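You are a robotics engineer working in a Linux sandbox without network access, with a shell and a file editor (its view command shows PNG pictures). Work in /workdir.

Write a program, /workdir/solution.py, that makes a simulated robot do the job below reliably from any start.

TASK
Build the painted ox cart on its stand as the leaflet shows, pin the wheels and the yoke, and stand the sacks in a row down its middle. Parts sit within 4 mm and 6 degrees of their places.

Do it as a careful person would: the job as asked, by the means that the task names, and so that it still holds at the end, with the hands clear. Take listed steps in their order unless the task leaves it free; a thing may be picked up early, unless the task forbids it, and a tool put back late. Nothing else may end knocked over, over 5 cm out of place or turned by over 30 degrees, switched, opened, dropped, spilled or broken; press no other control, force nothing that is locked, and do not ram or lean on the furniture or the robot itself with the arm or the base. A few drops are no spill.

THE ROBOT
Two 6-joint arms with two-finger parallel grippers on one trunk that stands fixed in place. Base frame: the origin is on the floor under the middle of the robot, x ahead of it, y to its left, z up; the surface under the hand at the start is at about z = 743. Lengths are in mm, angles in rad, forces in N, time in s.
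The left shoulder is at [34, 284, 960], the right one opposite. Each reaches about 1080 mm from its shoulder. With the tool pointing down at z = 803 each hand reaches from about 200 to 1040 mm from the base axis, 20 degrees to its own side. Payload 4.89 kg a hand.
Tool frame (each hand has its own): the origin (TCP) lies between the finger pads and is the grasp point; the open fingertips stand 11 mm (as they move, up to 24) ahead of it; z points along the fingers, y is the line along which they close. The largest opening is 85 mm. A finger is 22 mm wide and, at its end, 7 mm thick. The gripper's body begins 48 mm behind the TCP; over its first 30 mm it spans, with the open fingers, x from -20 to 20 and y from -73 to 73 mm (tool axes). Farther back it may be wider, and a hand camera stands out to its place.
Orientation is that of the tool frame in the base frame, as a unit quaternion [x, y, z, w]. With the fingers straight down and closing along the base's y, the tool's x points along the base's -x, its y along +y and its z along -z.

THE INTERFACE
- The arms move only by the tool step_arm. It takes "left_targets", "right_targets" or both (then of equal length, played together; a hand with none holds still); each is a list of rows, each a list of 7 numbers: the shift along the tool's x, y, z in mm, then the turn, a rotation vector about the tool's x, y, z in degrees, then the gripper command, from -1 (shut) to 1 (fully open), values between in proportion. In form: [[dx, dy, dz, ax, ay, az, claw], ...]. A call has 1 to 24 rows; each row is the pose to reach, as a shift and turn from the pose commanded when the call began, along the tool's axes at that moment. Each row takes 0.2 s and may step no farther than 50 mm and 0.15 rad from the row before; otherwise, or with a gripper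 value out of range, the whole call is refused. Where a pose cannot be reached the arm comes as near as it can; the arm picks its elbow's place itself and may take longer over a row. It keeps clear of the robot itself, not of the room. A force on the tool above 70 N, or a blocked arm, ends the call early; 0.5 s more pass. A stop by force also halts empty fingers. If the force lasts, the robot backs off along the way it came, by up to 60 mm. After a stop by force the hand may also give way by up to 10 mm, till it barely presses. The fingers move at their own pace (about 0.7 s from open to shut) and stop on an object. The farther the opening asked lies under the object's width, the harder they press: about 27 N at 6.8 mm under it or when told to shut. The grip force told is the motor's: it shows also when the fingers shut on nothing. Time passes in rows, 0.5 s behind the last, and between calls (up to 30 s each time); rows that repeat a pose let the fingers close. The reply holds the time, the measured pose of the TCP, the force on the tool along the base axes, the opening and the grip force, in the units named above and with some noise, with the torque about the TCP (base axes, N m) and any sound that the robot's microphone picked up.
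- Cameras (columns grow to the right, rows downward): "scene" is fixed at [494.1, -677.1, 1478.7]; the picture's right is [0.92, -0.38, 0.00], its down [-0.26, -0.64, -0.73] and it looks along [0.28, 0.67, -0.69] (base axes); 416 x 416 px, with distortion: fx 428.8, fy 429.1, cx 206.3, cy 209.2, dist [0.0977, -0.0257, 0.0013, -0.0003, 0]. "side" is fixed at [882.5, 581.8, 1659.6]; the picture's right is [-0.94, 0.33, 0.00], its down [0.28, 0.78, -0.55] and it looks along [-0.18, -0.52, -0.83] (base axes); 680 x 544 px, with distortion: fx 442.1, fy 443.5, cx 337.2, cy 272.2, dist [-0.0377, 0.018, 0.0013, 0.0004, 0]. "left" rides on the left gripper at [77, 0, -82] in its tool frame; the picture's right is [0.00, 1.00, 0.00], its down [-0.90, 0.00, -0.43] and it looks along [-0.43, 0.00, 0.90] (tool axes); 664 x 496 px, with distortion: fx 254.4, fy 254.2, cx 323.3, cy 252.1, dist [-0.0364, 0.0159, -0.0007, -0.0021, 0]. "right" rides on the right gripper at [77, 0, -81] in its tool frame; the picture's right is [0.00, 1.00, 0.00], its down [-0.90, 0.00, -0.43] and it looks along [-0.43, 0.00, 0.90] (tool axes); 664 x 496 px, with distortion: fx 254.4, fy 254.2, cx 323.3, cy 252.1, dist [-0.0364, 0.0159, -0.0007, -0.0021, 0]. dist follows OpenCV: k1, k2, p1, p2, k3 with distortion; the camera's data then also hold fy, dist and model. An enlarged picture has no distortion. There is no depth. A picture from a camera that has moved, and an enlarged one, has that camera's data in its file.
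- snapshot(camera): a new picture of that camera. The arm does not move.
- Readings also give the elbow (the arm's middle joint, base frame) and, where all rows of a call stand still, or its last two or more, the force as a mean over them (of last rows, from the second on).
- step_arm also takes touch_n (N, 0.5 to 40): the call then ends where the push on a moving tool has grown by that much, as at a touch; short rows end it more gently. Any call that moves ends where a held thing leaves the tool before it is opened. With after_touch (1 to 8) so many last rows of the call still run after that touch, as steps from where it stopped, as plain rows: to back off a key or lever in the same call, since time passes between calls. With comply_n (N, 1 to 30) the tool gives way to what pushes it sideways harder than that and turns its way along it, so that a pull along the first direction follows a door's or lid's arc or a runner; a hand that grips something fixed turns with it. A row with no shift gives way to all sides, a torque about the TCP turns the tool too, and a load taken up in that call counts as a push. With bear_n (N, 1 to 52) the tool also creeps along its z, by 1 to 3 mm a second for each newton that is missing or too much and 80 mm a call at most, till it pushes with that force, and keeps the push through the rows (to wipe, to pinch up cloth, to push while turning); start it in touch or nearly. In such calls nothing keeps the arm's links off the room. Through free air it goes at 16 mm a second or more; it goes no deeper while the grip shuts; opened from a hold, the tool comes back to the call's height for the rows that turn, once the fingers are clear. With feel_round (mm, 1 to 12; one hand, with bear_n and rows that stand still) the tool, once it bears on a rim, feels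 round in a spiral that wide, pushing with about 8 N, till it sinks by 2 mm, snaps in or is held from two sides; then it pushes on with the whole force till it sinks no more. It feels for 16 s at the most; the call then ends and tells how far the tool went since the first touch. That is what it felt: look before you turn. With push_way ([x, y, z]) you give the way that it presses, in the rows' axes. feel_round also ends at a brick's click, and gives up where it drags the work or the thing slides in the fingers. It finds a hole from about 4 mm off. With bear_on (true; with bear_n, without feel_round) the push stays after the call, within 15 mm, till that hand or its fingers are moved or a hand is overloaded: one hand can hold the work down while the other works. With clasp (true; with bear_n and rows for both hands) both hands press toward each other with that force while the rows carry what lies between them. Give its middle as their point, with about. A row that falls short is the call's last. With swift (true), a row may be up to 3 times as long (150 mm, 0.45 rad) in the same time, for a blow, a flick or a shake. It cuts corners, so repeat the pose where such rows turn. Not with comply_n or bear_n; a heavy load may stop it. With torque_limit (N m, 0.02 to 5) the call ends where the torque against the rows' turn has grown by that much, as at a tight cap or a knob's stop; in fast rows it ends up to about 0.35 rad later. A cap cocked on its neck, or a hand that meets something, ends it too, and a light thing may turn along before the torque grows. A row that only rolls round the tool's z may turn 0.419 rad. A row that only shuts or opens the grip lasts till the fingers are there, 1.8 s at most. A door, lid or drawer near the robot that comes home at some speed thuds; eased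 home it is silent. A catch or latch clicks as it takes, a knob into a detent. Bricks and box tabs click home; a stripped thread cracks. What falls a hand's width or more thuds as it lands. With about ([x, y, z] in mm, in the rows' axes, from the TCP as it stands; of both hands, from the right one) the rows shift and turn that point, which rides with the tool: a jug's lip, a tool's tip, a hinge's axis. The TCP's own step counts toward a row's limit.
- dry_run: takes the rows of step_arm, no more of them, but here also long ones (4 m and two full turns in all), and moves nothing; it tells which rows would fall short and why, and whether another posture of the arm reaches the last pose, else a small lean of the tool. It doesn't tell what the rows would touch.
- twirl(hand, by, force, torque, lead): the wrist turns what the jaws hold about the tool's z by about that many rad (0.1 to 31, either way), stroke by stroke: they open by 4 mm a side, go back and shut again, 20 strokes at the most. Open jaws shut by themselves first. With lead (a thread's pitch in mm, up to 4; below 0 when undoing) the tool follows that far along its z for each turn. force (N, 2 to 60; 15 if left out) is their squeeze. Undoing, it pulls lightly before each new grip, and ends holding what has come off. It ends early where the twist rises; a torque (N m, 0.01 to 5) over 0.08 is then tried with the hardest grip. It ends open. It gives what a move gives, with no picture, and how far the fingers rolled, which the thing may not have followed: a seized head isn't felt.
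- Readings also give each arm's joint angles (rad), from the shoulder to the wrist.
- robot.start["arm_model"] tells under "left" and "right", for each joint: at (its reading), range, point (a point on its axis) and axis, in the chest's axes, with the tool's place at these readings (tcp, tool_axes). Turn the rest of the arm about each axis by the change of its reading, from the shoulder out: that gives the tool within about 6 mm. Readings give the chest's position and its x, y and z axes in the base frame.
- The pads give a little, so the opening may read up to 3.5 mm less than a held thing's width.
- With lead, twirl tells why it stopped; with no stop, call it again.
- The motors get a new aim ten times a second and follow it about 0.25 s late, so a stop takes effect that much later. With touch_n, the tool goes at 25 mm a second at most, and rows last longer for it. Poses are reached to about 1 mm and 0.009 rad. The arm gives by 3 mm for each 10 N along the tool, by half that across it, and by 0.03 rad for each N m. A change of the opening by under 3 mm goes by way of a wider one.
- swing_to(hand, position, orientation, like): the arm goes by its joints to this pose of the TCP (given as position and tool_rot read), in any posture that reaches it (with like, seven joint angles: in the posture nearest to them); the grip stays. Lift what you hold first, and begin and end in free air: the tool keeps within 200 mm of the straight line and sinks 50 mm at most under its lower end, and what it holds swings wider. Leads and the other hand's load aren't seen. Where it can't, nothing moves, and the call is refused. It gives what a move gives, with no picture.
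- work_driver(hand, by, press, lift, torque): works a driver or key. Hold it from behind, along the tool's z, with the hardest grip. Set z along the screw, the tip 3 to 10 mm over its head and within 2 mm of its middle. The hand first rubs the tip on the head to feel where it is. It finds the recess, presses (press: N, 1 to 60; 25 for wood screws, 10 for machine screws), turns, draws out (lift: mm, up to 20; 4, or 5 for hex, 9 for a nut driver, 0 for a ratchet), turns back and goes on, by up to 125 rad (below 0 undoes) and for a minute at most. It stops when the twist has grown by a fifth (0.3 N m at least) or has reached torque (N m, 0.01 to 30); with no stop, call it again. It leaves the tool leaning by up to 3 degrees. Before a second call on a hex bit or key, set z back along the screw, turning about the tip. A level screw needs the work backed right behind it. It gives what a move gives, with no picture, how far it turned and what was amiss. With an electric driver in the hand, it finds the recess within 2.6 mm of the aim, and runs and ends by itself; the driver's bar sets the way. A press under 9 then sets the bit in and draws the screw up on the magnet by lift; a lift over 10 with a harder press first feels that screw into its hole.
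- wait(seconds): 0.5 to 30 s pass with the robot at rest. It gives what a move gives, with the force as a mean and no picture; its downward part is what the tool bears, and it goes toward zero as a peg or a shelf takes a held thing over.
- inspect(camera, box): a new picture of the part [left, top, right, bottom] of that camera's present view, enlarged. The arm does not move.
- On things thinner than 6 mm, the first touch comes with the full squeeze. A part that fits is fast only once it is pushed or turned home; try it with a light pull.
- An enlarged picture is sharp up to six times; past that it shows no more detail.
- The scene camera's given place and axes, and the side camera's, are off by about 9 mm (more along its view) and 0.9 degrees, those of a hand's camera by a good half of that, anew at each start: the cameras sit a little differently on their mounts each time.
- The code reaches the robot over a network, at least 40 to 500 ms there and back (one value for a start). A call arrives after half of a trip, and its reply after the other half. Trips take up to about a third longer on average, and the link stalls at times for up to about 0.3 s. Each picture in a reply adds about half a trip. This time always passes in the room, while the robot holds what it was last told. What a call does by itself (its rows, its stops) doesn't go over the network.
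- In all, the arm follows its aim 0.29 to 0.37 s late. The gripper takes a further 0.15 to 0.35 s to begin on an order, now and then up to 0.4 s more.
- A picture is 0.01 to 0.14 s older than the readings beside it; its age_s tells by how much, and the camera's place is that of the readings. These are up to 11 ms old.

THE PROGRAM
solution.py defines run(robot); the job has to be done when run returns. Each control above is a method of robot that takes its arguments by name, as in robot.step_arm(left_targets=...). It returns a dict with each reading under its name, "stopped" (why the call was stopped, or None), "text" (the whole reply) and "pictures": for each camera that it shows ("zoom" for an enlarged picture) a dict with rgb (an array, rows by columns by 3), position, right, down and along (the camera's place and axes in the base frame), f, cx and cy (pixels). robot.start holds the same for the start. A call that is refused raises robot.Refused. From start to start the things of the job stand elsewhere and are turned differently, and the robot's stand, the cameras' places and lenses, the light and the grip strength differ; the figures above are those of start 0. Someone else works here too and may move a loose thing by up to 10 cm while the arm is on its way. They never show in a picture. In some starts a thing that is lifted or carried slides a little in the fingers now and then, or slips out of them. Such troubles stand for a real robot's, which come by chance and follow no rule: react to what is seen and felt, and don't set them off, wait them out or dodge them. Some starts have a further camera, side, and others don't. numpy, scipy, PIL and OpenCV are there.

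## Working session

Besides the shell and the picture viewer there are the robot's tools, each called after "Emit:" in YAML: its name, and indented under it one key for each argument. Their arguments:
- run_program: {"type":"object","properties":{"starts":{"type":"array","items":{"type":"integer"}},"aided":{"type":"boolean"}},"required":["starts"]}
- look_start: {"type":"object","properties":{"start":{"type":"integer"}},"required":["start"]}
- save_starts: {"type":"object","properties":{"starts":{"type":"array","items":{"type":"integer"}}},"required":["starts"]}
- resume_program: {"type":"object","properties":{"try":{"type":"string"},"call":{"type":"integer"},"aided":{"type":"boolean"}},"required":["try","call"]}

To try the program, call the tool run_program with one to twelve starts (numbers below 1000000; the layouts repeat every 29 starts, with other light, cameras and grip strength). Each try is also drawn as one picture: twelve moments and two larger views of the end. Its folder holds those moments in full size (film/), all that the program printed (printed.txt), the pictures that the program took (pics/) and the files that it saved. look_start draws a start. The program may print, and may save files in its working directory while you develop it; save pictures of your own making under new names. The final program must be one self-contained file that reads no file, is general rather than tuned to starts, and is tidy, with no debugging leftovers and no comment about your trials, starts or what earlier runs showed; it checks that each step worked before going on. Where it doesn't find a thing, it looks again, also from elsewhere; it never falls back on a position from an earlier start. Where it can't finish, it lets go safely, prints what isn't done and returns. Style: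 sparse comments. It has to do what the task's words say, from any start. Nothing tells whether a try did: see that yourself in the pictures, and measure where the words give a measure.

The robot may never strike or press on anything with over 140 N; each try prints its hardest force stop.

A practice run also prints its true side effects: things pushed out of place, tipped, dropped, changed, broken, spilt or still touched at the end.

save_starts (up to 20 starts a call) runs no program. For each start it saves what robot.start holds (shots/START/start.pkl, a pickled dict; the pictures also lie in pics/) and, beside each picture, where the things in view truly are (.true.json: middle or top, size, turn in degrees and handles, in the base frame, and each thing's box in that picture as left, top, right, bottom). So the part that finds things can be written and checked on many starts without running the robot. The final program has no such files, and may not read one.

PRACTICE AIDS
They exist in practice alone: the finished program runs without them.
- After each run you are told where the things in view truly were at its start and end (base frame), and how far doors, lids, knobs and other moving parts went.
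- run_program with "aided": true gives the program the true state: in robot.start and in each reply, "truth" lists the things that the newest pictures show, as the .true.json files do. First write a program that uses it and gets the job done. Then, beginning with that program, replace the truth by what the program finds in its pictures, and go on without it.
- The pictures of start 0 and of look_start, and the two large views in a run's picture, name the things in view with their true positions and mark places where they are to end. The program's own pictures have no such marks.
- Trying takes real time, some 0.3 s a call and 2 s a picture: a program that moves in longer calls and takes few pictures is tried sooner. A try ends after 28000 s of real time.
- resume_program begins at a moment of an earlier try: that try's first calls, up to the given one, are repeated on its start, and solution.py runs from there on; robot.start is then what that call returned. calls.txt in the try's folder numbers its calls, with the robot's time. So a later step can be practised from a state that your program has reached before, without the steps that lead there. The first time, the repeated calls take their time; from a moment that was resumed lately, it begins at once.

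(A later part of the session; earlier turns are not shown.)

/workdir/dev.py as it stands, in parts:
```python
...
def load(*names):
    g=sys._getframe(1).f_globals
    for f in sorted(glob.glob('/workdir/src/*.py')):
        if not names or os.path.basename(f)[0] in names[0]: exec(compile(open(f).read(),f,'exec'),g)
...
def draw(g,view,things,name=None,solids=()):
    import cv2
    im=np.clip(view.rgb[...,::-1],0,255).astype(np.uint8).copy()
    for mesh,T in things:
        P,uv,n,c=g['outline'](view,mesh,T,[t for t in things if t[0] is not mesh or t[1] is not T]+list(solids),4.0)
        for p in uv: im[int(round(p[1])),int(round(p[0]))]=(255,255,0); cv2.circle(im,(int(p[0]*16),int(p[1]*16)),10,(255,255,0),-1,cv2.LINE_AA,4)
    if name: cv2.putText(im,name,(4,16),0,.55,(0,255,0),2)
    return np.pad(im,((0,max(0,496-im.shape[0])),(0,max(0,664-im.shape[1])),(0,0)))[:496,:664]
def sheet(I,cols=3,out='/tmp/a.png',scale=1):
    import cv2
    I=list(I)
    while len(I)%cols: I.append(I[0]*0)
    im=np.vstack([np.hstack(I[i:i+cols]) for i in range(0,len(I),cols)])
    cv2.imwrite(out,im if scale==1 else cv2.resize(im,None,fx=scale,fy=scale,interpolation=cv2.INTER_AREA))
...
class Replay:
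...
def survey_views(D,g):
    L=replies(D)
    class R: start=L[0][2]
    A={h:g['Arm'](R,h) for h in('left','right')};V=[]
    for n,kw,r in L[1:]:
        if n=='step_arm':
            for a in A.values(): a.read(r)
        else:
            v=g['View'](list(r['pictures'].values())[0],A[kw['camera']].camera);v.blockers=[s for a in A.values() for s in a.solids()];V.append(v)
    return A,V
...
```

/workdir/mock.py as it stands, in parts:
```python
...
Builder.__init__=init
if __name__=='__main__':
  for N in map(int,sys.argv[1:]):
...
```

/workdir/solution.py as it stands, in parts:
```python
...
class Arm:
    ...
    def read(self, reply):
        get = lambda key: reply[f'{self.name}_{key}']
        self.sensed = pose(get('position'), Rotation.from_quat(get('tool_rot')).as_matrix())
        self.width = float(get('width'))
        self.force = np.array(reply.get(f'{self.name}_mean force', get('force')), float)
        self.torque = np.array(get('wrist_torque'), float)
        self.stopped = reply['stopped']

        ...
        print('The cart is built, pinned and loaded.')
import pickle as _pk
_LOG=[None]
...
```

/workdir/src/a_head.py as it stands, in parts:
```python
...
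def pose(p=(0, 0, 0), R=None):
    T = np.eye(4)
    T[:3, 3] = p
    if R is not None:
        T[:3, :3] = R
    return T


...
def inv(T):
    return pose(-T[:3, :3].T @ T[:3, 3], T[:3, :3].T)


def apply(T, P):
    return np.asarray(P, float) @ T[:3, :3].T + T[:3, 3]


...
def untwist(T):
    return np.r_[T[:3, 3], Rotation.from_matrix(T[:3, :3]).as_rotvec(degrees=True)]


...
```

Emit:
run_program:
  starts: [0]

```text
start 0: the program ran to its end; ended at 698 s after 436 calls; force stops 0; side effects: cart gate rear is still touched; picture: runs/011_start0/film.png
truly, at the start (base frame, mm): cart stand middle [795.0, 16.0, 803.0], turned -98.0 degrees; painted wheel middle [822.0, 320.0, 816.0], turned -2.0 degrees; brass pin middle [551.0, -50.0, 749.0], turned 172.0 degrees; cart side middle [815.0, 218.0, 791.0], turned -3.0 degrees; cart gate middle [720.0, 267.0, 794.0], turned -93.0 degrees; painted wheel middle [830.0, -349.0, 816.0], turned 158.0 degrees; brass pin middle [702.0, -261.0, 770.0], turned -111.0 degrees; cart side middle [866.0, -253.0, 791.0], turned -21.0 degrees; cart gate middle [758.0, -260.0, 794.0], turned -111.0 degrees; grooved stake middle [671.0, 345.0, 801.0], turned -93.0 degrees; grooved stake middle [664.0, 195.0, 801.0], turned -93.0 degrees; grooved stake middle [737.0, -171.0, 801.0], turned 69.0 degrees; grooved stake middle [682.0, -311.0, 801.0], turned 69.0 degrees; ox yoke middle [864.0, 436.0, 756.0], turned 6.0 degrees; brass pin middle [722.0, 407.0, 749.0], turned 59.0 degrees; little coffee sack middle [594.0, -163.0, 784.0], turned -52.0 degrees
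truly, at the end (base frame, mm): cart stand middle [795.0, 16.0, 803.0], turned -98.0 degrees; painted wheel middle [822.0, 320.0, 816.0], turned -2.0 degrees; brass pin middle [551.0, -50.0, 749.0], turned 172.0 degrees; cart side middle [815.0, 218.0, 791.0], turned -3.0 degrees; cart gate middle [719.0, 267.0, 794.0], turned -93.0 degrees; painted wheel middle [830.0, -349.0, 816.0], turned 158.0 degrees; brass pin middle [701.0, -261.0, 770.0], turned -111.0 degrees; cart side middle [866.0, -253.0, 791.0], turned -21.0 degrees; cart gate middle [545.0, -499.0, 1054.0], turned -179.0 degrees; grooved stake middle [787.0, 65.0, 889.0], turned -98.0 degrees; grooved stake middle [925.0, 45.0, 889.0], turned 171.0 degrees; grooved stake middle [773.0, -30.0, 889.0], turned -9.0 degrees; grooved stake middle [911.0, -50.0, 889.0], turned 82.0 degrees; ox yoke middle [864.0, 436.0, 756.0], turned 6.0 degrees; brass pin middle [722.0, 407.0, 749.0], turned 59.0 degrees; little coffee sack middle [594.0, -163.0, 784.0], turned -52.0 degrees
Trying again: the gate does not go in.
Trying again: the gate does not go in.
Trying again: the gate does not go in.
Trying again: the gate cannot be put there as it is held.
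Trying again: the gate cannot be put there as it is held.
Trying again: the gate is not seen in the hand.
Trying again: the gate cannot be put there as it is held.
Trying again: the gate cannot be put there as it is held.
Trying again: the gate is not seen in the hand.
Trying again: the gate cannot be put there as it is held.
Trying again: the gate cannot be put there as it is held.
Trying again: the gate is not seen in the hand.
Trying again: the gate cannot be put there as it is held.
Trying again: the gate is not seen in the hand.
Trying again: the gate is not seen in the hand.
Not done: gate, gate, side, side, wheel, wheel, wheel pin, wheel pin, yoke, yoke pin, sack, sack, sack
```

```bash
cd /workdir; cat runs/011_start0/notes.txt | cut -c1-210 | head -70; cat /tmp/mock.out
```

```text
20 43s survey [[stand [849 6.38 852]] [rack [767 264 759]] [rack [802 -278 759]] [leaflet [1073 51 882]] [yoke [864 435 757]] [sack [581 -335 772]] [sack [606 -232 772]] [sack [594 -164 772]] [pin [733 399 749]
25 74s looked for pin [[701 -262 784] [0 0 1] [-0.32 0.69 0.61]]
29 85s looked for pin [[552 -38 749] [0.13 0.99 -0] [0.07 0.9 0.32]]
33 95s looked for pin [[733 399 750] [0.86 -0.51 -0] [0.47 -0.03 0.8]]
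33 95s == stake left 1.69 [664 194 810] -> [925 44 898] z [0.02 0.5 -0.87] [0.49 -0.07 -0.87] 6 6 0
36 107s sight stake [0.92 0.82 0.78 0.82] [-1.11 -0.39 0.02 0.01 0.01 0.22]
39 114s grip 20 [0.37 0.61 -0.72 0.08 -0.08 0.11] [0.82 0.01 0.08]
44 123s gauge 1 [0.94 0.76] in hand [-1.12 -0.55 -0.03 0.34 0.48 -0.42] holder [0.14 0.38 0.02]
48 130s gauge 2 [0.88 0.82] in hand [-0.38 -0.63 -0.55 0.38 -0.04 -0.27] holder [-0.32 -0.13 0.01]
51 136s insert 0 off [-0.14 0.05 0.19 -0.44 -0.01 -0.16] short 0.59 False then [-0.43 -0.2 0 -0.44 0.1 -0.16] [-0.5 0.2 2.9] [0.04 -0.02 0.02]
55 140s confirm [0.91 0.84] [-0.29 -0.17 0.34 -0.12 0.24 -0.09]
55 140s == stake right 1.48 [682 -312 810] -> [911 -51 898] z [0.47 -0.18 -0.87] [0.49 -0.07 -0.87] 6 6 0
57 146s sight stake [0.97 0.87 0.77 0.83] [0.3 -0.65 0.01 -0.12 -0.03 -0.2]
60 153s grip 20 [-1.05 0.09 0.28 0 0.06 0.08] [0.16 0.11 0.06]
66 169s gauge 1 [0.83 0.89] in hand [1.01 -0.92 -1.07 -0.39 0.28 -0.13] holder [0.01 -0.22 0.1]
70 176s gauge 2 [0.89 0.83] in hand [1.56 -0.72 -1.4 -0.63 0.14 -0.48] holder [-0.34 0.32 0.09]
75 183s insert 0 off [-0.53 -0.16 -0.15 -0.01 0.08 0.25] short 0.34 False then [-0.09 -0.24 0 -0.11 -0.04 0.28] [-0.4 0.2 3] [0 -0.01 -0.02]
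79 187s confirm [0.84 0.82] [0.07 -0.04 0.37 -0.12 0.12 0.34]
79 187s == stake left 0.43 [671 345 810] -> [786 64 898] z [0 -0 -1] [0 -0 -1] 6 6 0
81 192s sight stake [0.91 0.75 0.58 0.72] [0.3 0.49 -0.01 0.09 -0.07 0.13]
84 199s grip 20.2 [0.01 -0.05 -0.62 -0.18 0.33 -0.03] [0.13 0.07 0.1]
90 214s gauge 1 [0.8 0.93] in hand [-1.27 -0.38 0.73 -0.04 0.42 -0.13] holder [0.39 0.56 -0.11]
95 224s gauge 2 [0.89 0.93] in hand [-0.38 -0.17 0.14 -0.09 -0.06 -0.72] holder [0.02 -0.14 -0.01]
100 231s insert 0 off [-0.27 -0.2 -0.16 0.42 -0 0.33] short 0.44 False then [-0.2 0.02 0 0.42 -0 0.33] [-0.1 0.2 3.1] [0.01 0.03 -0.02]
104 235s confirm [0.9 0.94] [0.09 -0.04 0.07 0.05 -0.05 0.2]
104 235s == stake right 0.56 [736 -172 810] -> [772 -31 898] z [0 0 -1] [0 -0 -1] 6 6 0
107 242s sight stake [0.94 0.65 0.56 0.79] [0.17 1.07 0.02 -0 -0.2 0.02]
110 249s grip 19.6 [-0.79 -0.43 -0.31 -0.16 -0.18 -0.34] [0.2 -0.05 0.01]
115 261s gauge 1 [0.86 0.94] in hand [-1 -0.5 0.74 0.15 0.68 -0.11] holder [-0.31 0.25 -0.06]
120 271s gauge 2 [0.89 0.88] in hand [-0.36 -1.07 -0.13 -0.2 0.43 -0.72] holder [-0.19 -0.34 0.02]
125 278s insert 0 off [-0.73 -0.02 -0.65 -0.09 0.2 0.24] short 0.35 False then [-0.35 0.04 0 -0.08 0.08 0.24] [-0.1 0.1 3.4] [0.01 -0.01 -0.01]
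129 282s confirm [0.84 0.91] [-0.4 0.09 0.01 0.09 0.04 0.28]
129 282s == gate right 3.56 [757 -260 789] -> [917 -3.63 891] z [-0.26 -0.66 -0.71] [0.1 0.7 -0.71] 6 6 0
131 288s sight gate [0.96] [-0.48 0.22 -0.01 -0.09 0.02 0.03]
134 294s grip 6 [-0.03 -0.07 -0.14 -0.04 0.18 -0.13] [0.75 -0.58 0.27]
139 308s gauge 1 [0.63 0.85 0.57 0.4] in hand [0.21 0.49 1 -0.04 0.99 -0.67] holder [0.75 0 -0.01]
143 313s gauge 2 [0.69 0.87 0.74 0.83] in hand [-0.45 0.17 -2.87 -0.31 -2.54 -1.16] holder [-0.56 -0.35 0.09]
146 318s insert 0 off [-0.13 0.22 -0.08 -0.09 -0.23 -0.11] short 71 True then [-0.25 0.33 -0.01 0.07 0.17 -0.11] [0 -0.6 1.5] [-0.02 -0.03 0]
149 319s gauge 2 [0.67 0.83 0.72 0.82] in hand [-0.87 0.21 -3.96 -0.72 -3 -1.41] holder [-0.16 0.14 -0.05]
151 322s insert 1 off [-0.16 0.02 -0 0.06 0.18 -0.18] short 70 True then [-0.5 0.04 -0.06 0.24 0.7 -0.1] [0.1 0 0.8] [0.02 0 0]
157 329s insert 2 off [0.26 0.23 -0.89 0.08 0.08 0.23] short 70 True then [-0.04 0.21 -0.05 0.12 0.52 0.4] [0 -0.7 1.3] [0.05 0.04 0.01]
163 336s insert 3 off [0.13 0.05 0.72 0.11 0 -0.1] short 70 True then [0.55 0.9 -0.02 0.2 0.26 -0.07] [0.2 0.4 0.4] [0.01 -0.02 0.03]
166 340s insert 4 off [0.02 0.13 0.13 0.1 -0.19 -0.2] short 70 True then [-0.36 0.82 -0.03 0.16 0.36 -0.32] [-0.2 0.3 0.9] [0.07 -0.03 0]
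172 347s insert 5 off [0.13 -0.6 0.69 0.18 0.34 -0.19] short 70 True then [0.12 -0.57 -0.07 0.29 0.79 0.23] [-0.3 0.1 0.7] [0.02 0.01 -0.03]
175 348s gauge 2 [0.7 0.85 0.68 0.79] in hand [-1.7 0.6 -4.7 -0.71 -2.79 -1.24] holder [0.04 0.02 -0.03]
180 354s insert 6 off [-0.27 -0.35 0.49 -0.2 -0.09 0.06] short 71 True then [-0.4 -0.25 -0.04 -0.05 0.32 0.06] [0.4 0.3 1.4] [0.05 0.01 -0.01]
186 361s insert 7 off [0.09 -0.32 0.76 -0.08 0.21 0.14] short 70 True then [0.56 -0.36 -0.07 0.04 0.58 0.1] [0.5 0.6 1] [0.01 0 -0.02]
190 365s insert 8 off [0.21 -0.19 -0.03 -0.09 0.08 0.2] short 70 True then [0.58 0.48 -0.05 0.03 0.45 0.65] [0.4 0.8 1.2] [0.03 0 -0.02]
193 369s insert 9 off [0.14 0.02 0.2 -0.04 -0.17 -0.21] short 71 True then [0.07 0.23 -0.01 0.02 0.12 0.58] [0 -0.3 0.1] [0.04 0 0]
196 373s insert 10 off [0.05 0.02 0.16 0.08 0.17 0.28] short 70 True then [-0.81 0.15 -0.06 0.16 0.58 -0.84] [0.3 -0.3 0.9] [0.05 -0.01 0.03]
202 380s insert 11 off [-0.08 0.45 -0.83 0.05 0.06 0.14] short 70 True then [-0.77 -0.33 -0.06 0.09 0.5 -0.8] [0.1 -0.3 1.2] [0.04 0.01 0.01]
205 384s mishap
207 385s gauge 1 [0.81 0.8 0 0.23] in hand [-1.53 0.54 3.33 -0.81 -2.79 -1.12] holder [0.66 0.22 0.02]
212 392s gauge 2 [0.61 0.86 0.73 0.84] in hand [-0.82 0.19 -1.3 -0.47 -3.84 -1.7] holder [-0.19 -0.23 0.03]
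217 399s insert 0 off [-0.44 0.16 -0.45 0.1 -0.18 -0.13] short 68 True then [-0.68 -0.01 -0.01 0.29 0.27 -0.23] [0.5 0.2 1.3] [0.04 -0.04 0.01]
220 400s gauge 2 [0.67 0.79 0.64 0.85] in hand [-0.46 0.48 -3.87 -0.53 -2.93 -1.47] holder [-0.1 -0.05 -0.04]
225 406s insert 1 off [-0.54 -0.23 0.09 -0.11 0.08 0.03] short 70 True then [-0.4 -0.08 -0.05 -0.08 0.59 0.18] [-0.2 0.2 1.1] [0.03 0.02 0.04]
231 413s insert 2 off [0.51 -0.05 0.61 -0.12 -0.11 0.1] short 70 True then [-0.27 -0.4 -0.05 -0.05 0.51 -0.37] [0.7 -0.6 0.9] [0.06 -0.03 0]
234 417s insert 3 off [-0.14 -0.1 0.11 -0.17 -0.1 -0.04] short 71 True then [0.3 -0.11 -0.02 -0.01 0.24 0.69] [0 0.7 1.9] [0.04 0.03 -0.02]
240 424s insert 4 off [-0.47 0.11 -0.62 -0.13 0.15 0.19] short 70 True then [0.27 0.01 -0.06 0.09 0.64 0.18] [-0.5 -0.5 -0.1] [0.02 0 0]
246 431s insert 5 off [0.43 -0.13 0.59 -0.1 0.07 0.07] short 71 True then [-0.32 0.69 -0.05 0.01 0.52 -0.22] [-0.1 -0.1 0.4] [0.05 -0.01 -0.04]
249 432s gauge 2 [0.69 0.85 0.68 0.8] in hand [-1.07 0.35 -4.36 -0.75 -3.06 -1.38] holder [-0.22 0.09 -0.03]
251 435s insert 6 off [0.05 0.02 0.19 0.03 -0.04 0.13] short 70 True then [-0.7 0.1 -0.05 0.14 0.48 0.06] [0.1 -0.8 1.5] [-0.05 -0.04 -0.03]
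254 439s insert 7 off [-0.02 0.15 0 0.13 -0.11 -0.03] short 70 True then [1.25 1.02 -0.05 0.19 0.51 -0.24] [0.3 -0.1 0.3] [0.03 -0.01 0.01]
260 446s insert 8 off [-0.81 -0.08 -0.11 0.14 -0.04 0.03] short 71 True then [-0.94 -0.85 -0.04 0.15 0.36 -0.75] [0 -0.1 0.7] [0.03 -0.01 0.03]
266 453s insert 9 off [-0.22 0.49 0.41 0.11 -0.24 -0.19] short 70 True then [-0.87 0.32 -0.02 0.12 0.23 0.17] [-0.1 0.2 1.2] [0.04 -0.02 -0.02]
272 460s insert 10 off [-0.4 -0.74 -0.03 0.11 0.21 -0.04] short 70 True then [-0.23 -0.2 -0.03 0.17 0.29 1.3] [0 -0.1 1] [0 -0.01 0.01]
278 467s insert 11 off [-0.02 -0.07 0.3 -0 -0.14 0.12] short 70 True then [0.08 0.24 -0.03 0.19 0.31 0.13] [0.7 -0.1 0.3] [0.04 -0.01 0.01]
281 470s mishap
284 481s gauge 1 [0.75 0.94] in hand [-0.27 0.6 4.64 -0.89 -2.25 -1.16] holder [-0.1 0.15 -0.04]
1 The cart is built, pinned and loaded.
   robot 1064s calls 330 pics 126 picks 19 cpu 61s
2 The cart is built, pinned and loaded.
   robot 995s calls 309 pics 123 picks 18 cpu 49s
3 The cart is built, pinned and loaded.
   robot 1031s calls 323 pics 126 picks 19 cpu 74s
4 The cart is built, pinned and loaded.
   robot 924s calls 286 pics 120 picks 17 cpu 24s
5 The cart is built, pinned and loaded.
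   robot 939s calls 289 pics 120 picks 17 cpu 20s
6 The cart is built, pinned and loaded.
   robot 1069s calls 331 pics 126 picks 19 cpu 84s
7 The cart is built, pinned and loaded.
   robot 969s calls 304 pics 123 picks 18 cpu 42s
8     draw nearer inf [-44.  -0.  -0.]
The cart is built, pinned and loaded.
   robot 1013s calls 308 pics 124 picks 18 cpu 32s
9 The cart is built, pinned and loaded.
   robot 967s calls 297 pics 120 picks 17 cpu 21s
10 The cart is built, pinned and loaded.
   robot 968s calls 296 pics 120 picks 17 cpu 20s
11 The cart is built, pinned and loaded.
   robot 1038s calls 324 pics 126 picks 19 cpu 85s
12 The cart is built, pinned and loaded.
   robot 941s calls 290 pics 120 picks 17 cpu 20s
13 The cart is built, pinned and loaded.
   robot 1074s calls 340 pics 129 picks 20 cpu 117s
14 The cart is built, pinned and loaded.
   robot 932s calls 286 pics 120 picks 17 cpu 22s
15 The cart is built, pinned and loaded.
   robot 926s calls 288 pics 120 picks 17 cpu 18s
16 The cart is built, pinned and loaded.
   robot 926s calls 288 pics 120 picks 17 cpu 21s
17 The cart is built, pinned and loaded.
   robot 937s calls 292 pics 120 picks 17 cpu 19s
18     draw nearer inf [-39.9  18.6  -0. ]
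The cart is built, pinned and loaded.
   robot 1031s calls 317 pics 127 picks 19 cpu 61s
19 The cart is built, pinned and loaded.
   robot 964s calls 296 pics 120 picks 17 cpu 26s
20 The cart is built, pinned and loaded.
   robot 1073s calls 331 pics 126 picks 19 cpu 75s
21 The cart is built, pinned and loaded.
   robot 936s calls 289 pics 120 picks 17 cpu 22s
22 The cart is built, pinned and loaded.
   robot 963s calls 296 pics 120 picks 17 cpu 19s
23     draw nearer 7.0 [-39.9 -18.6  -0. ]
The cart is built, pinned and loaded.
   robot 993s calls 304 pics 124 picks 18 cpu 24s
24     draw nearer inf [-44.  -0.  -0.]
The cart is built, pinned and loaded.
   robot 975s calls 300 pics 124 picks 18 cpu 24s
25 The cart is built, pinned and loaded.
   robot 1015s calls 317 pics 123 picks 18 cpu 35s
26     draw nearer inf [-44.  -0.  -0.]
The cart is built, pinned and loaded.
   robot 1108s calls 343 pics 130 picks 20 cpu 91s
27 The cart is built, pinned and loaded.
   robot 1014s calls 313 pics 123 picks 18 cpu 31s
28 The cart is built, pinned and loaded.
   robot 994s calls 305 pics 123 picks 18 cpu 29s
```

```bash
cd /workdir && cat > rp.py <<'E'
"""rp.py RUN calls... : replay a run with its own solution.py; pickle the last fit made at each given call number -> /tmp/fits.pkl, draw -> /tmp/a.png"""
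from dev import *; import cv2,copy
def replay(D,want,src=None,stop=None):
    code=open(src or D+'/solution.py').read();code=code[:code.index('import pickle as _pk')];g={'__name__':'sol'};exec(compile(code,'sol','exec'),g)
    R=Replay(D,stop or max(want)+1);out={};g['note']=lambda *a:None;g['print']=lambda *a:None;f0=g['Cell'].fit
    def fit(self,views,things,unknowns,reaches=g['FINE']):
        before=[t.at for t in things];r=f0(self,views,things,unknowns,reaches)
        if R.n in want:
            out[R.n]=dict(views=[dict(rgb=v.rgb,f=v.f,centre=v.centre,size=v.size,pose=v.pose,white=v.camera.white,blockers=[(m.__dict__,T) for m,T in v.blockers],arm=[a.name for a in self.arms if a.camera is v.camera][0]) for v in views],
              things=[(t.kind.name,t.at) for t in things],before=before,others=[(t.kind.name,t.at) for t in self.things if t not in things],support=r,arms={a.name:a.at for a in self.arms})
        return r
    g['Cell'].fit=fit
    try: g['run'](R)
    except Replay.End as e: print(e,R.n)
    return out
def restore(g,rec):
    K={k.name:k for k in g.values() if isinstance(k,g['Kind'])};V=[]
    for d in rec['views']:
        v=g['View'].__new__(g['View']);v.rgb,v.f,v.centre,v.size,v.given=d['rgb'],d['f'],d['centre'],d['size'],d['pose'];v.camera=g['Camera']();v.camera.white=d['white'];v.maps={};v.blockers=[];v.arm=d['arm']
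        for m,T in d['blockers']:
            M=g['Mesh']();M.__dict__.update(m);v.blockers.append((M,T))
        V.append(v)
    return V,[g['Thing'](K[n],T) for n,T in rec['things']],[g['Thing'](K[n],T) for n,T in rec['others']]
def show(g,V,things,others,name=''):
    return [draw(g,v,[(t.kind.mesh,t.at) for t in things],f'{name} {v.arm}',[(t.kind.mesh,t.at) for t in others]) for v in V]
if __name__=='__main__':
    D=sys.argv[1];want=list(map(int,sys.argv[2:]));out=replay(D,want);pickle.dump(out,open('/tmp/fits.pkl','wb'));load();I=[]
    for n in out: I+=show(globals(),*restore(globals(),out[n]),str(n));print(n,np.round(out[n]['support'],2))
    sheet(I,2 if len(I) in(2,4) else 3,scale=1 if len(I)<5 else .8)
E
./py rp.py runs/011_start0 139 143 175
```

```text
end of log 176
139 [0.63 0.85 0.57 0.4 ]
143 [0.69 0.87 0.74 0.83]
175 [0.7  0.85 0.68 0.79]
```

View /tmp/a.png

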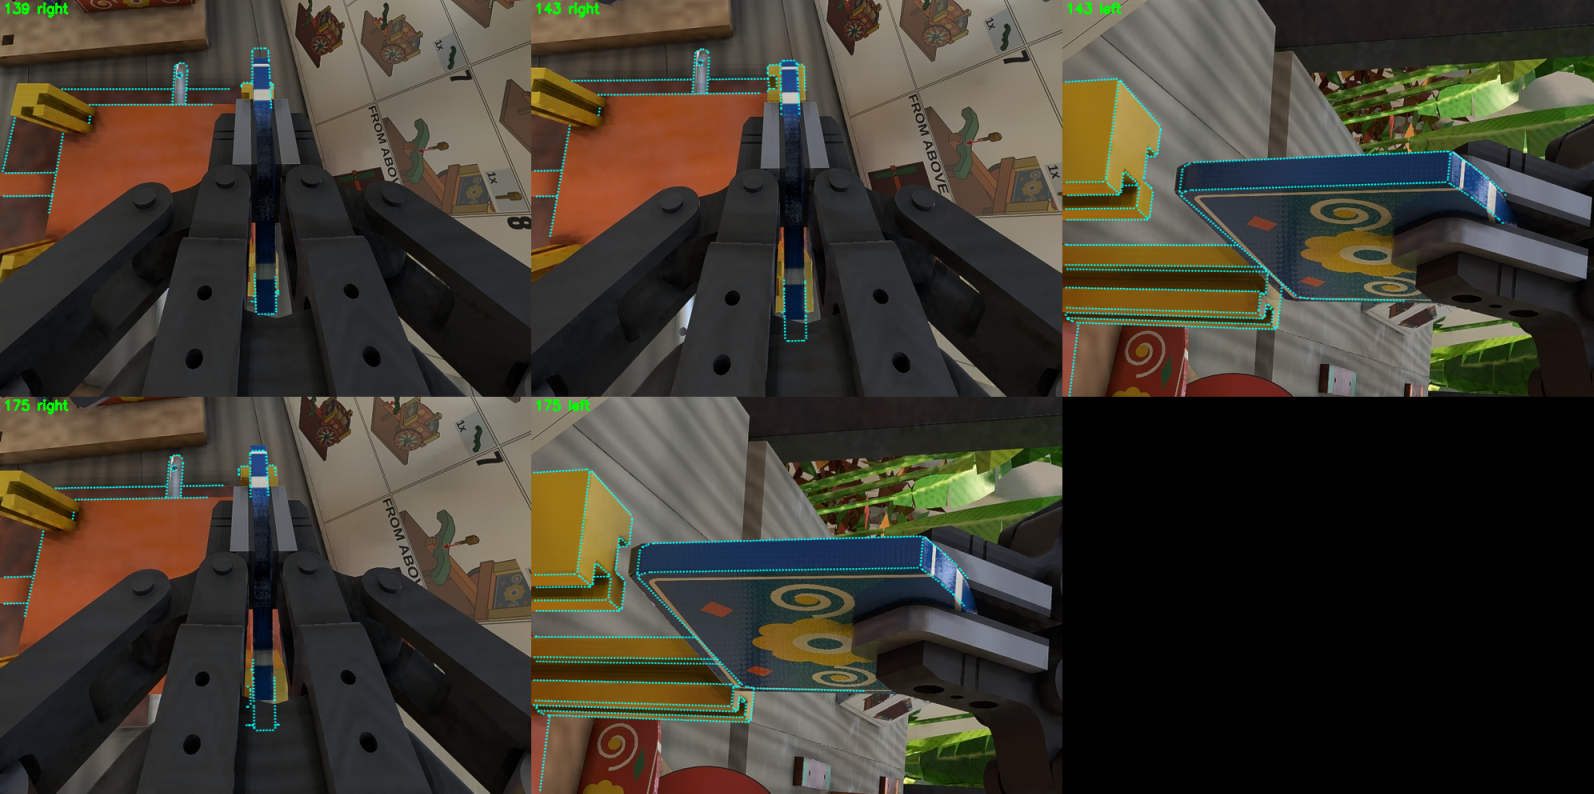

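```bash
cd /workdir && cat > /tmp/w1.py <<'E'
from rp import *; load(); g=globals()
out=pickle.load(open('/tmp/fits.pkl','rb'))
V,th,ot=restore(g,out[143]);st=th[1].at
for v in V: print(apply(inv(st),v.pose[:3,3]),v.f)
for t,b in zip(th,out[143]['before']): print(t.kind.name,untwist(inv(st)@t.at),untwist(inv(b)@t.at))
a=show(g,V,th,ot)[1];b=np.clip(V[1].rgb[...,::-1],0,255).astype(np.uint8)
cv2.imwrite('/tmp/a.png',cv2.resize(np.hstack([a[90:440,60:440],b[90:440,60:440]]),None,fx=1.8,fy=1.8,interpolation=cv2.INTER_CUBIC))
E
./py /tmp/w1.py
```

```text
[ 65.33  -6.31 251.19] 439.7
[  0.57 200.69 150.08] 1124.3
gate [ 70.3   -7.21  76.39  -1.99  -3.25 -89.78] [ 7.22 -0.    2.65  0.55 -3.57  0.27]
stand [0. 0. 0. 0. 0. 0.] [-0.56 -0.35 -0.   -0.    0.    0.09]
stake [ 70.27  48.19   0.31  -0.41  -0.17 179.87] [ 0.66  0.21 -0.02  0.04  0.02  0.01]
stake [ 70.04 -47.97   0.37  -0.14  -0.07  90.18] [-0.27  0.49  0.01 -0.02 -0.06 -0.09]
```

View /tmp/a.png

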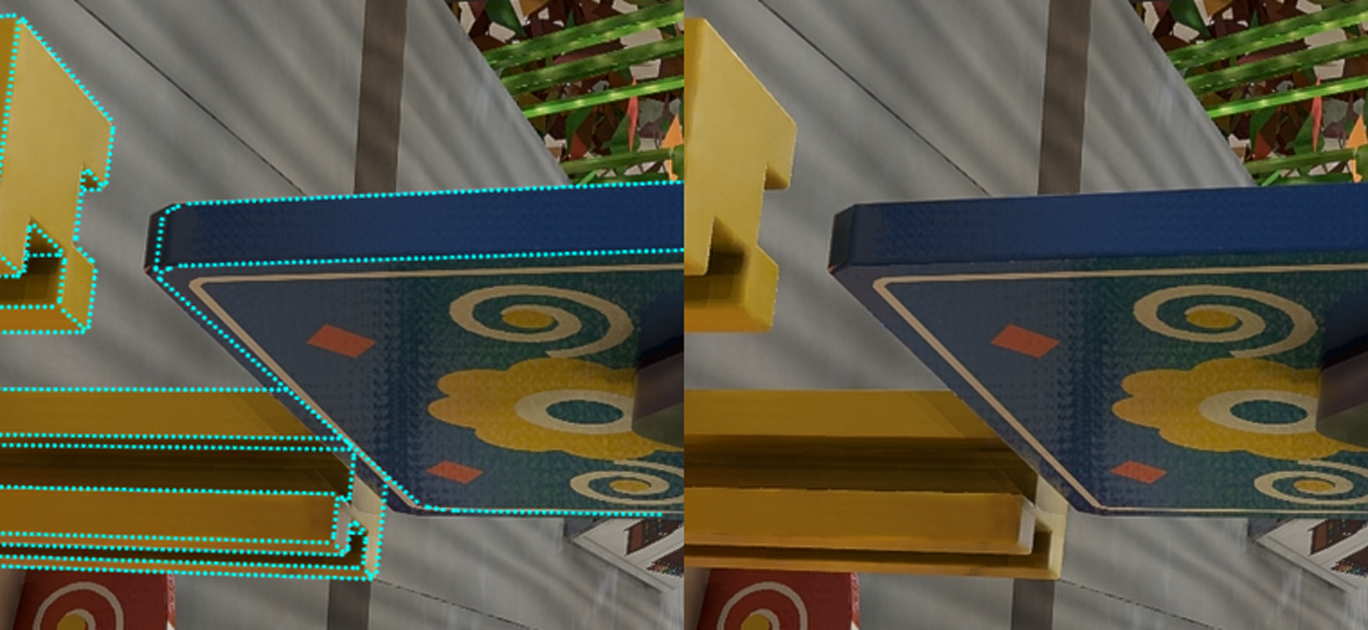

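```bash
cd /workdir && wc -l src/*.py && cat src/a_head.py src/b_mesh.py src/c_view.py
```

```text
   76 src/a_head.py
   95 src/b_mesh.py
  154 src/c_view.py
  260 src/d_parts.py
  294 src/e_arm.py
  202 src/f_seek.py
  269 src/g_cell.py
  114 src/h_plan.py
  251 src/i_build.py
  256 src/j_run.py
 1971 total
"""Builds the painted ox cart: stakes, gates and sides, wheels, pins, yoke and sacks."""
import collections
import functools
import itertools

import cv2
import numpy as np
from scipy import ndimage
from scipy.spatial import distance
from scipy.spatial.transform import Rotation

HANDS = ('left', 'right')
UP = np.array([0.0, 0.0, 1.0])


# ---------------------------------------------------------------- poses (4 x 4, mm)

def pose(p=(0, 0, 0), R=None):
    T = np.eye(4)
    T[:3, 3] = p
    if R is not None:
        T[:3, :3] = R
    return T


def shift(x=0.0, y=0.0, z=0.0):
    return pose((x, y, z))


def turn(axis, degrees):
    i, j = {'x': (1, 2), 'y': (2, 0), 'z': (0, 1)}[axis]
    c, s = np.cos(np.radians(degrees)), np.sin(np.radians(degrees))
    T = np.eye(4)
    T[i, i], T[i, j], T[j, i], T[j, j] = c, -s, s, c
    return T


def inv(T):
    return pose(-T[:3, :3].T @ T[:3, 3], T[:3, :3].T)


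def apply(T, P):
    return np.asarray(P, float) @ T[:3, :3].T + T[:3, 3]


def twist(v):
    """Pose from a shift in mm and a rotation vector in degrees."""
    return pose(v[:3], Rotation.from_rotvec(v[3:], degrees=True).as_matrix())


def untwist(T):
    return np.r_[T[:3, 3], Rotation.from_matrix(T[:3, :3]).as_rotvec(degrees=True)]


def apart(A, B):
    """Distance in mm and angle in degrees between two poses."""
    v = untwist(inv(A) @ B)
    return np.linalg.norm(v[:3]), np.linalg.norm(v[3:])


def moved(T, d):
    return pose(d) @ T


def unit(v):
    return v / np.maximum(np.linalg.norm(v, axis=-1, keepdims=True), 1e-12)


def angle(a, b):
    return np.degrees(np.arccos(np.clip(unit(a) @ unit(b), -1, 1)))


def heading(T):
    return np.degrees(np.arctan2(T[1, 0], T[0, 0]))


# ---------------------------------------------------------------- shapes

def rect(x0, x1, y0, y1):
    return np.array([(x0, y0), (x1, y0), (x1, y1), (x0, y1)], float)


def circle(r, n=24, x=0.0, y=0.0):
    a = np.arange(n) * 2 * np.pi / n
    return np.c_[x + r * np.cos(a), y + r * np.sin(a)]


class Mesh:
    """Faces, which hide what is behind them, and edges, which are looked for in pictures."""

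    def __init__(self):
        self.tris, self.normals = np.zeros((0, 3, 3)), np.zeros((0, 3))
        self.edges, self.colours = np.zeros((0, 4, 3)), np.zeros(0, int)

    def add(self, tris, normals, edges, colour, T):
        T = np.eye(4) if T is None else T
        R = T[:3, :3]
        tris = np.reshape(tris, (-1, 3, 3))
        self.tris = np.concatenate([self.tris, apply(T, tris)])
        self.normals = np.concatenate([self.normals, np.reshape(normals, (-1, 3)) @ R.T])
        edges = np.reshape(edges, (-1, 4, 3))
        edges = np.concatenate([apply(T, edges[:, :2]), edges[:, 2:] @ R.T], 1)
        self.edges = np.concatenate([self.edges, edges])
        self.colours = np.concatenate([self.colours, np.broadcast_to(colour, len(edges))])
        corners = np.concatenate([self.tris.reshape(-1, 3), self.edges[:, 0]])
        self.low, self.high = corners.min(0), corners.max(0)
        self.middle, self.radius = (self.low + self.high) / 2, np.linalg.norm(self.high - self.low) / 2
        return self

    def join(self, other, T=None):
        return self.add(other.tris, other.normals, other.edges, other.colours, T)

    def loft(self, rings, colour, T=None, plain=False):
        """Solid through (outline, z) rings from the bottom up; outlines run anticlockwise."""
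        P = np.array([np.c_[ring, np.full(len(ring), z)] for ring, z in rings])
        Q = np.roll(P, -1, 1)
        sides = unit(np.cross(Q[1:] - P[:-1], P[1:] - Q[:-1]))
        n = P.shape[1]
        around = np.concatenate([np.tile(-UP, (1, n, 1)), sides, np.tile(UP, (1, n, 1))])
        edges = np.concatenate([np.stack([P, Q, around[:-1], around[1:]], 2),
                                np.stack([P[:-1], P[1:], sides, np.roll(sides, 1, 1)], 2)])
        tris = [np.stack([P[:-1], Q[:-1], Q[1:]], 2), np.stack([P[:-1], Q[1:], P[1:]], 2)]
        normals = [sides, sides]
        for ring, normal in ((P[0, ::-1], -UP), (P[-1], UP)):
            tris.append(np.stack([np.tile(ring[0], (n - 2, 1)), ring[1:-1], ring[2:]], 1))
            normals.append(np.tile(normal, (n - 2, 1)))
        return self.add(np.concatenate([t.reshape(-1, 3, 3) for t in tris]),
                        np.concatenate([v.reshape(-1, 3) for v in normals]),
                        [] if plain else edges, colour, T)

    def prism(self, outline, z0, z1, colour, T=None, plain=False):
        return self.loft([(outline, z0), (outline, z1)], colour, T, plain)

    def box(self, x0, x1, y0, y1, z0, z1, colour, T=None, plain=False):
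        return self.prism(rect(x0, x1, y0, y1), z0, z1, colour, T, plain)

    def lathe(self, profile, colour, T=None, n=24):
        return self.loft([(circle(r, n), z) for r, z in profile], colour, T)

    def hole(self, outline, z, T=None):
        """The rim of a hole in a face that looks along +z."""
        P = np.c_[outline, np.full(len(outline), z)]
        Q = np.roll(P, -1, 0)
        inward = unit(np.cross(UP, Q - P))
        return self.add([], [], np.stack([P, Q, np.tile(UP, (len(P), 1)), inward], 1), HOLE, T)

    def hides(self, T, eye, points, slack=0.6):
        """Which of the points the solid at T covers, seen from eye."""
        back = inv(T)
        eye = apply(back, eye)
        rays = apply(back, points) - eye
        far = np.linalg.norm(rays, axis=1)
        rays /= far[:, None]
        out = np.zeros(len(points), bool)
        near = np.linalg.norm(np.cross(rays, self.middle - eye), axis=1) < self.radius
        a, b, c = (self.tris - eye).transpose(1, 0, 2)
        depth = (a * self.normals).sum(1)
        front = depth < 0
        if not (near.any() and front.any()):
            return out
        a, b, c, depth, normals = a[front], b[front], c[front], depth[front], self.normals[front]
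        rays = rays[near]
        s = [rays @ np.cross(u, v).T for u, v in ((a, b), (b, c), (c, a))]
        facing = rays @ normals.T
        before = (facing < 0) & (facing * far[near, None] < depth - slack * np.abs(facing) - 0.02)
        # Fans over a hollow outline cancel by their winding.
        winding = ((s[0] < 0) & (s[1] < 0) & (s[2] < 0)).astype(int) - ((s[0] > 0) & (s[1] > 0) & (s[2] > 0))
        out[near] = (winding * before).sum(1) > 0
        return out


# ---------------------------------------------------------------- pictures

PLAIN, HOLE, ORANGE, YELLOW, RED, BLUE, GREEN, BRASS, TAN, JUTE, PAINTED, PAPER = range(12)
# hue from, hue to, least saturation, most saturation, least brightness
TINTS = {ORANGE: (2, 24, 0.42, 2, 60), YELLOW: (36, 56, 0.5, 2, 35), RED: (-20, 15, 0.4, 2, 25),
         BLUE: (205, 235, 0.33, 2, 25), GREEN: (110, 175, 0.22, 2, 20), BRASS: (33, 52, 0.43, 2, 30),
         TAN: (20, 37, 0.18, 0.62, 30), JUTE: (26, 42, 0.2, 0.56, 30), PAPER: (20, 60, 0.06, 0.36, 70)}
NOMINAL_MOUNT = pose((77, 0, -81.5), (turn('y', -25.45) @ turn('z', 90))[:3, :3])


class View:
    """A picture without distortion, with the camera's given pose."""

    def __init__(self, picture, camera):
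        rgb = np.ascontiguousarray(picture['rgb'])
        self.f, self.centre = float(picture['f']), np.array([picture['cx'], picture['cy']], float)
        self.size = np.array(rgb.shape[1::-1])
        if picture.get('dist') is not None:
            K = np.array([[self.f, 0, self.centre[0]], [0, picture.get('fy', self.f), self.centre[1]], [0, 0, 1]])
            square = K.copy()
            square[1, 1] = self.f
            maps = cv2.initUndistortRectifyMap(K, np.array(picture['dist'], float), None, square,
                                               tuple(self.size), cv2.CV_32FC1)
            rgb = cv2.remap(rgb, *maps, cv2.INTER_CUBIC, borderMode=cv2.BORDER_REPLICATE)
        self.rgb = rgb.astype(np.float32)
        axes = np.c_[picture['right'], picture['down'], picture['along']]
        self.given = pose(picture['position'], Rotation.from_matrix(axes).as_matrix())
        self.camera = camera
        self.blockers = []
        self.maps = {}

    @property
    def pose(self):
        return self.camera.offset @ self.given @ self.camera.error

    def pixels(self, local):
        return self.centre + self.f * local[..., :2] / np.maximum(local[..., 2:], 1.0)

    def project(self, P):
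        return self.pixels(apply(inv(self.pose), P))

    def inside(self, uv, margin=0):
        return np.all((uv > margin) & (uv < self.size - 1 - margin), -1)

    def on_level(self, uv, z):
        """Where the rays through these pixels meet the level z."""
        uv = np.asarray(uv, float)
        T = self.pose
        rays = np.concatenate([(uv - self.centre) / self.f, np.ones(uv.shape[:-1] + (1,))], -1) @ T[:3, :3].T
        return T[:3, 3] + rays * (z - T[2, 3]) / np.minimum(rays[..., 2:], -1e-3)

    def tint(self, colour):
        """How much each pixel has this colour, from 0 to 1."""
        if not self.maps:
            smooth = cv2.GaussianBlur(self.rgb, (0, 0), 0.8) / self.camera.white
            hue, self.maps['sat'], self.maps['value'] = cv2.split(cv2.cvtColor(smooth, cv2.COLOR_RGB2HSV))
            self.maps['hue'] = (hue + 90) % 360 - 90
        if colour not in self.maps:
            hue, sat, value = (self.maps[k] for k in ('hue', 'sat', 'value'))
            if colour == PAINTED:
                level = np.max([self.tint(c) for c in (RED, YELLOW, GREEN, BLUE)], 0)
            else:
                h0, h1, s0, s1, v0 = TINTS[colour]
                level = (ramp(np.minimum(hue - h0, h1 - hue), 6) * ramp(np.minimum(sat - s0, s1 - sat), 0.14)
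                         * ramp(value - v0, 20))
            self.maps[colour] = level.astype(np.float32)
        return self.maps[colour]

    def sees(self, P, solids=()):
        seen = self.inside(self.project(P), 3) & (apply(inv(self.pose), P)[:, 2] > 20)
        seen[seen] = in_sight(self.pose[:3, 3], P[seen], [*solids, *self.blockers])
        return seen


def in_sight(eye, P, solids):
    """Which of the points none of the (mesh, pose) solids hides from eye."""
    seen = np.ones(len(P), bool)
    if len(P) and solids:
        middles = np.array([T[:3, :3] @ mesh.middle + T[:3, 3] for mesh, T in solids]) - eye
        along = np.clip(middles @ unit(P - eye).T, 0, np.linalg.norm(P - eye, axis=1))
        gaps = (middles ** 2).sum(1) - (2 * along * (middles @ unit(P - eye).T) - along ** 2).max(1)
        for (mesh, T), gap in zip(solids, gaps):
            if gap < mesh.radius ** 2 and seen.any():
                seen[seen] = ~mesh.hides(T, eye, P[seen])
    return seen


def ramp(x, width):
    return np.clip(0.5 + x / width, 0, 1)


def sample(image, uv):
    uv = uv.astype(np.float32)
    return cv2.remap(image, uv[..., 0], uv[..., 1], cv2.INTER_LINEAR, borderMode=cv2.BORDER_REPLICATE)


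def outline(view, mesh, T, solids=(), spacing=7.0):
    """Points on the mesh's visible edges: their places on the mesh, pixels, outward normals and colours."""
    to_camera = inv(view.pose) @ T
    eye = inv(to_camera)[:3, 3]
    a, b, n1, n2 = mesh.edges.transpose(1, 0, 2)
    ray = unit(eye - (a + b) / 2)
    f1, f2 = (ray * n1).sum(1), (ray * n2).sum(1)
    rim = (f1 > 0) != (f2 > 0)
    crease = (np.minimum(f1, f2) > 0.08) & ((n1 * n2).sum(1) < 0.75)
    keep = np.where(mesh.colours == HOLE, f1 > 0.1, rim | crease)
    keep &= (apply(to_camera, a)[:, 2] > 20) & (apply(to_camera, b)[:, 2] > 20)
    a, b, out = a[keep], b[keep], (n1 + n2)[keep]
    colours = np.where(rim | (mesh.colours == HOLE), mesh.colours, PLAIN)[keep]
    ua, ub = view.pixels(apply(to_camera, a)), view.pixels(apply(to_camera, b))
    length = np.minimum(np.linalg.norm(ub - ua, axis=1), 1500)
    ends = np.cumsum(length)
    at = np.arange(spacing / 2, ends[-1] if len(ends) else 0, spacing)
    i = np.searchsorted(ends, at)
    corner = np.minimum(3.0 / length[i], 0.5)
    share = np.clip(1 - (ends[i] - at) / length[i], corner, 1 - corner)
    za, zb = apply(to_camera, a)[i, 2], apply(to_camera, b)[i, 2]
    share = (share * za / (share * za + (1 - share) * zb))[:, None]
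    P = a[i] + share * (b[i] - a[i])
    uv = view.pixels(apply(to_camera, P))
    normal = unit(ub - ua)[i] @ np.array([[0, 1.0], [-1, 0]])
    outward = view.pixels(apply(to_camera, P + 0.2 * out[i])) - uv
    normal[(normal * outward).sum(1) < 0] *= -1
    seen = view.sees(apply(T, P), [(mesh, T), *solids])
    return P[seen], uv[seen], normal[seen], colours[i][seen]


def find_edges(view, uv, normal, colours, reach):
    """How far along each normal the edge lies in the picture, in pixels, and how clear it is."""
    step = max(0.5, reach / 10)
    s = np.arange(-2.0 * reach - 3 * step, 2.0 * reach + 3.5 * step, step)
    line = uv[:, None] + s[None, :, None] * normal[:, None]
    side = 1.5 * normal[:, None, ::-1] * [1, -1]
    rgb = sum(sample(view.rgb, line + k * side) for k in (-1, 0, 1)) / 3
    rgb = np.sqrt(rgb + 10) * 20
    contrast = np.linalg.norm(ndimage.gaussian_filter1d(rgb, 1.4, axis=1, order=1), axis=2) * 3.5
    response = contrast / (contrast + 30)
    for colour in set(colours) & set(TINTS):
        k = colours == colour
        level = sample(view.tint(colour), line[k])
        width = max(2, int(round(2.5 / step)))
        inner = ndimage.uniform_filter1d(level, width, axis=1)
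        inner, outer = np.roll(inner, width, 1), np.roll(inner, -width, 1)
        response[k] *= 0.3 + 0.7 * np.clip(1.3 * (inner - outer), 0, 1) + 0.15 * inner
    response[colours == PLAIN] *= 0.6
    peak = (contrast >= np.roll(contrast, 1, 1)) & (contrast > np.roll(contrast, -1, 1)) & (contrast > 5)
    score = response * peak * np.exp(-0.5 * (s / reach) ** 2) * view.inside(line, 1) * (np.abs(s) <= 2 * reach)
    j = np.clip(score.argmax(1), 1, len(s) - 2)
    i = np.arange(len(j))
    a, b, c = contrast[i, j - 1], contrast[i, j], contrast[i, j + 1]
    offset = s[j] + step * np.clip(0.5 * (a - c) / np.minimum(a - 2 * b + c, -1e-6), -1, 1)
    return offset, response[i, j] * (score[i, j] > 0)
```

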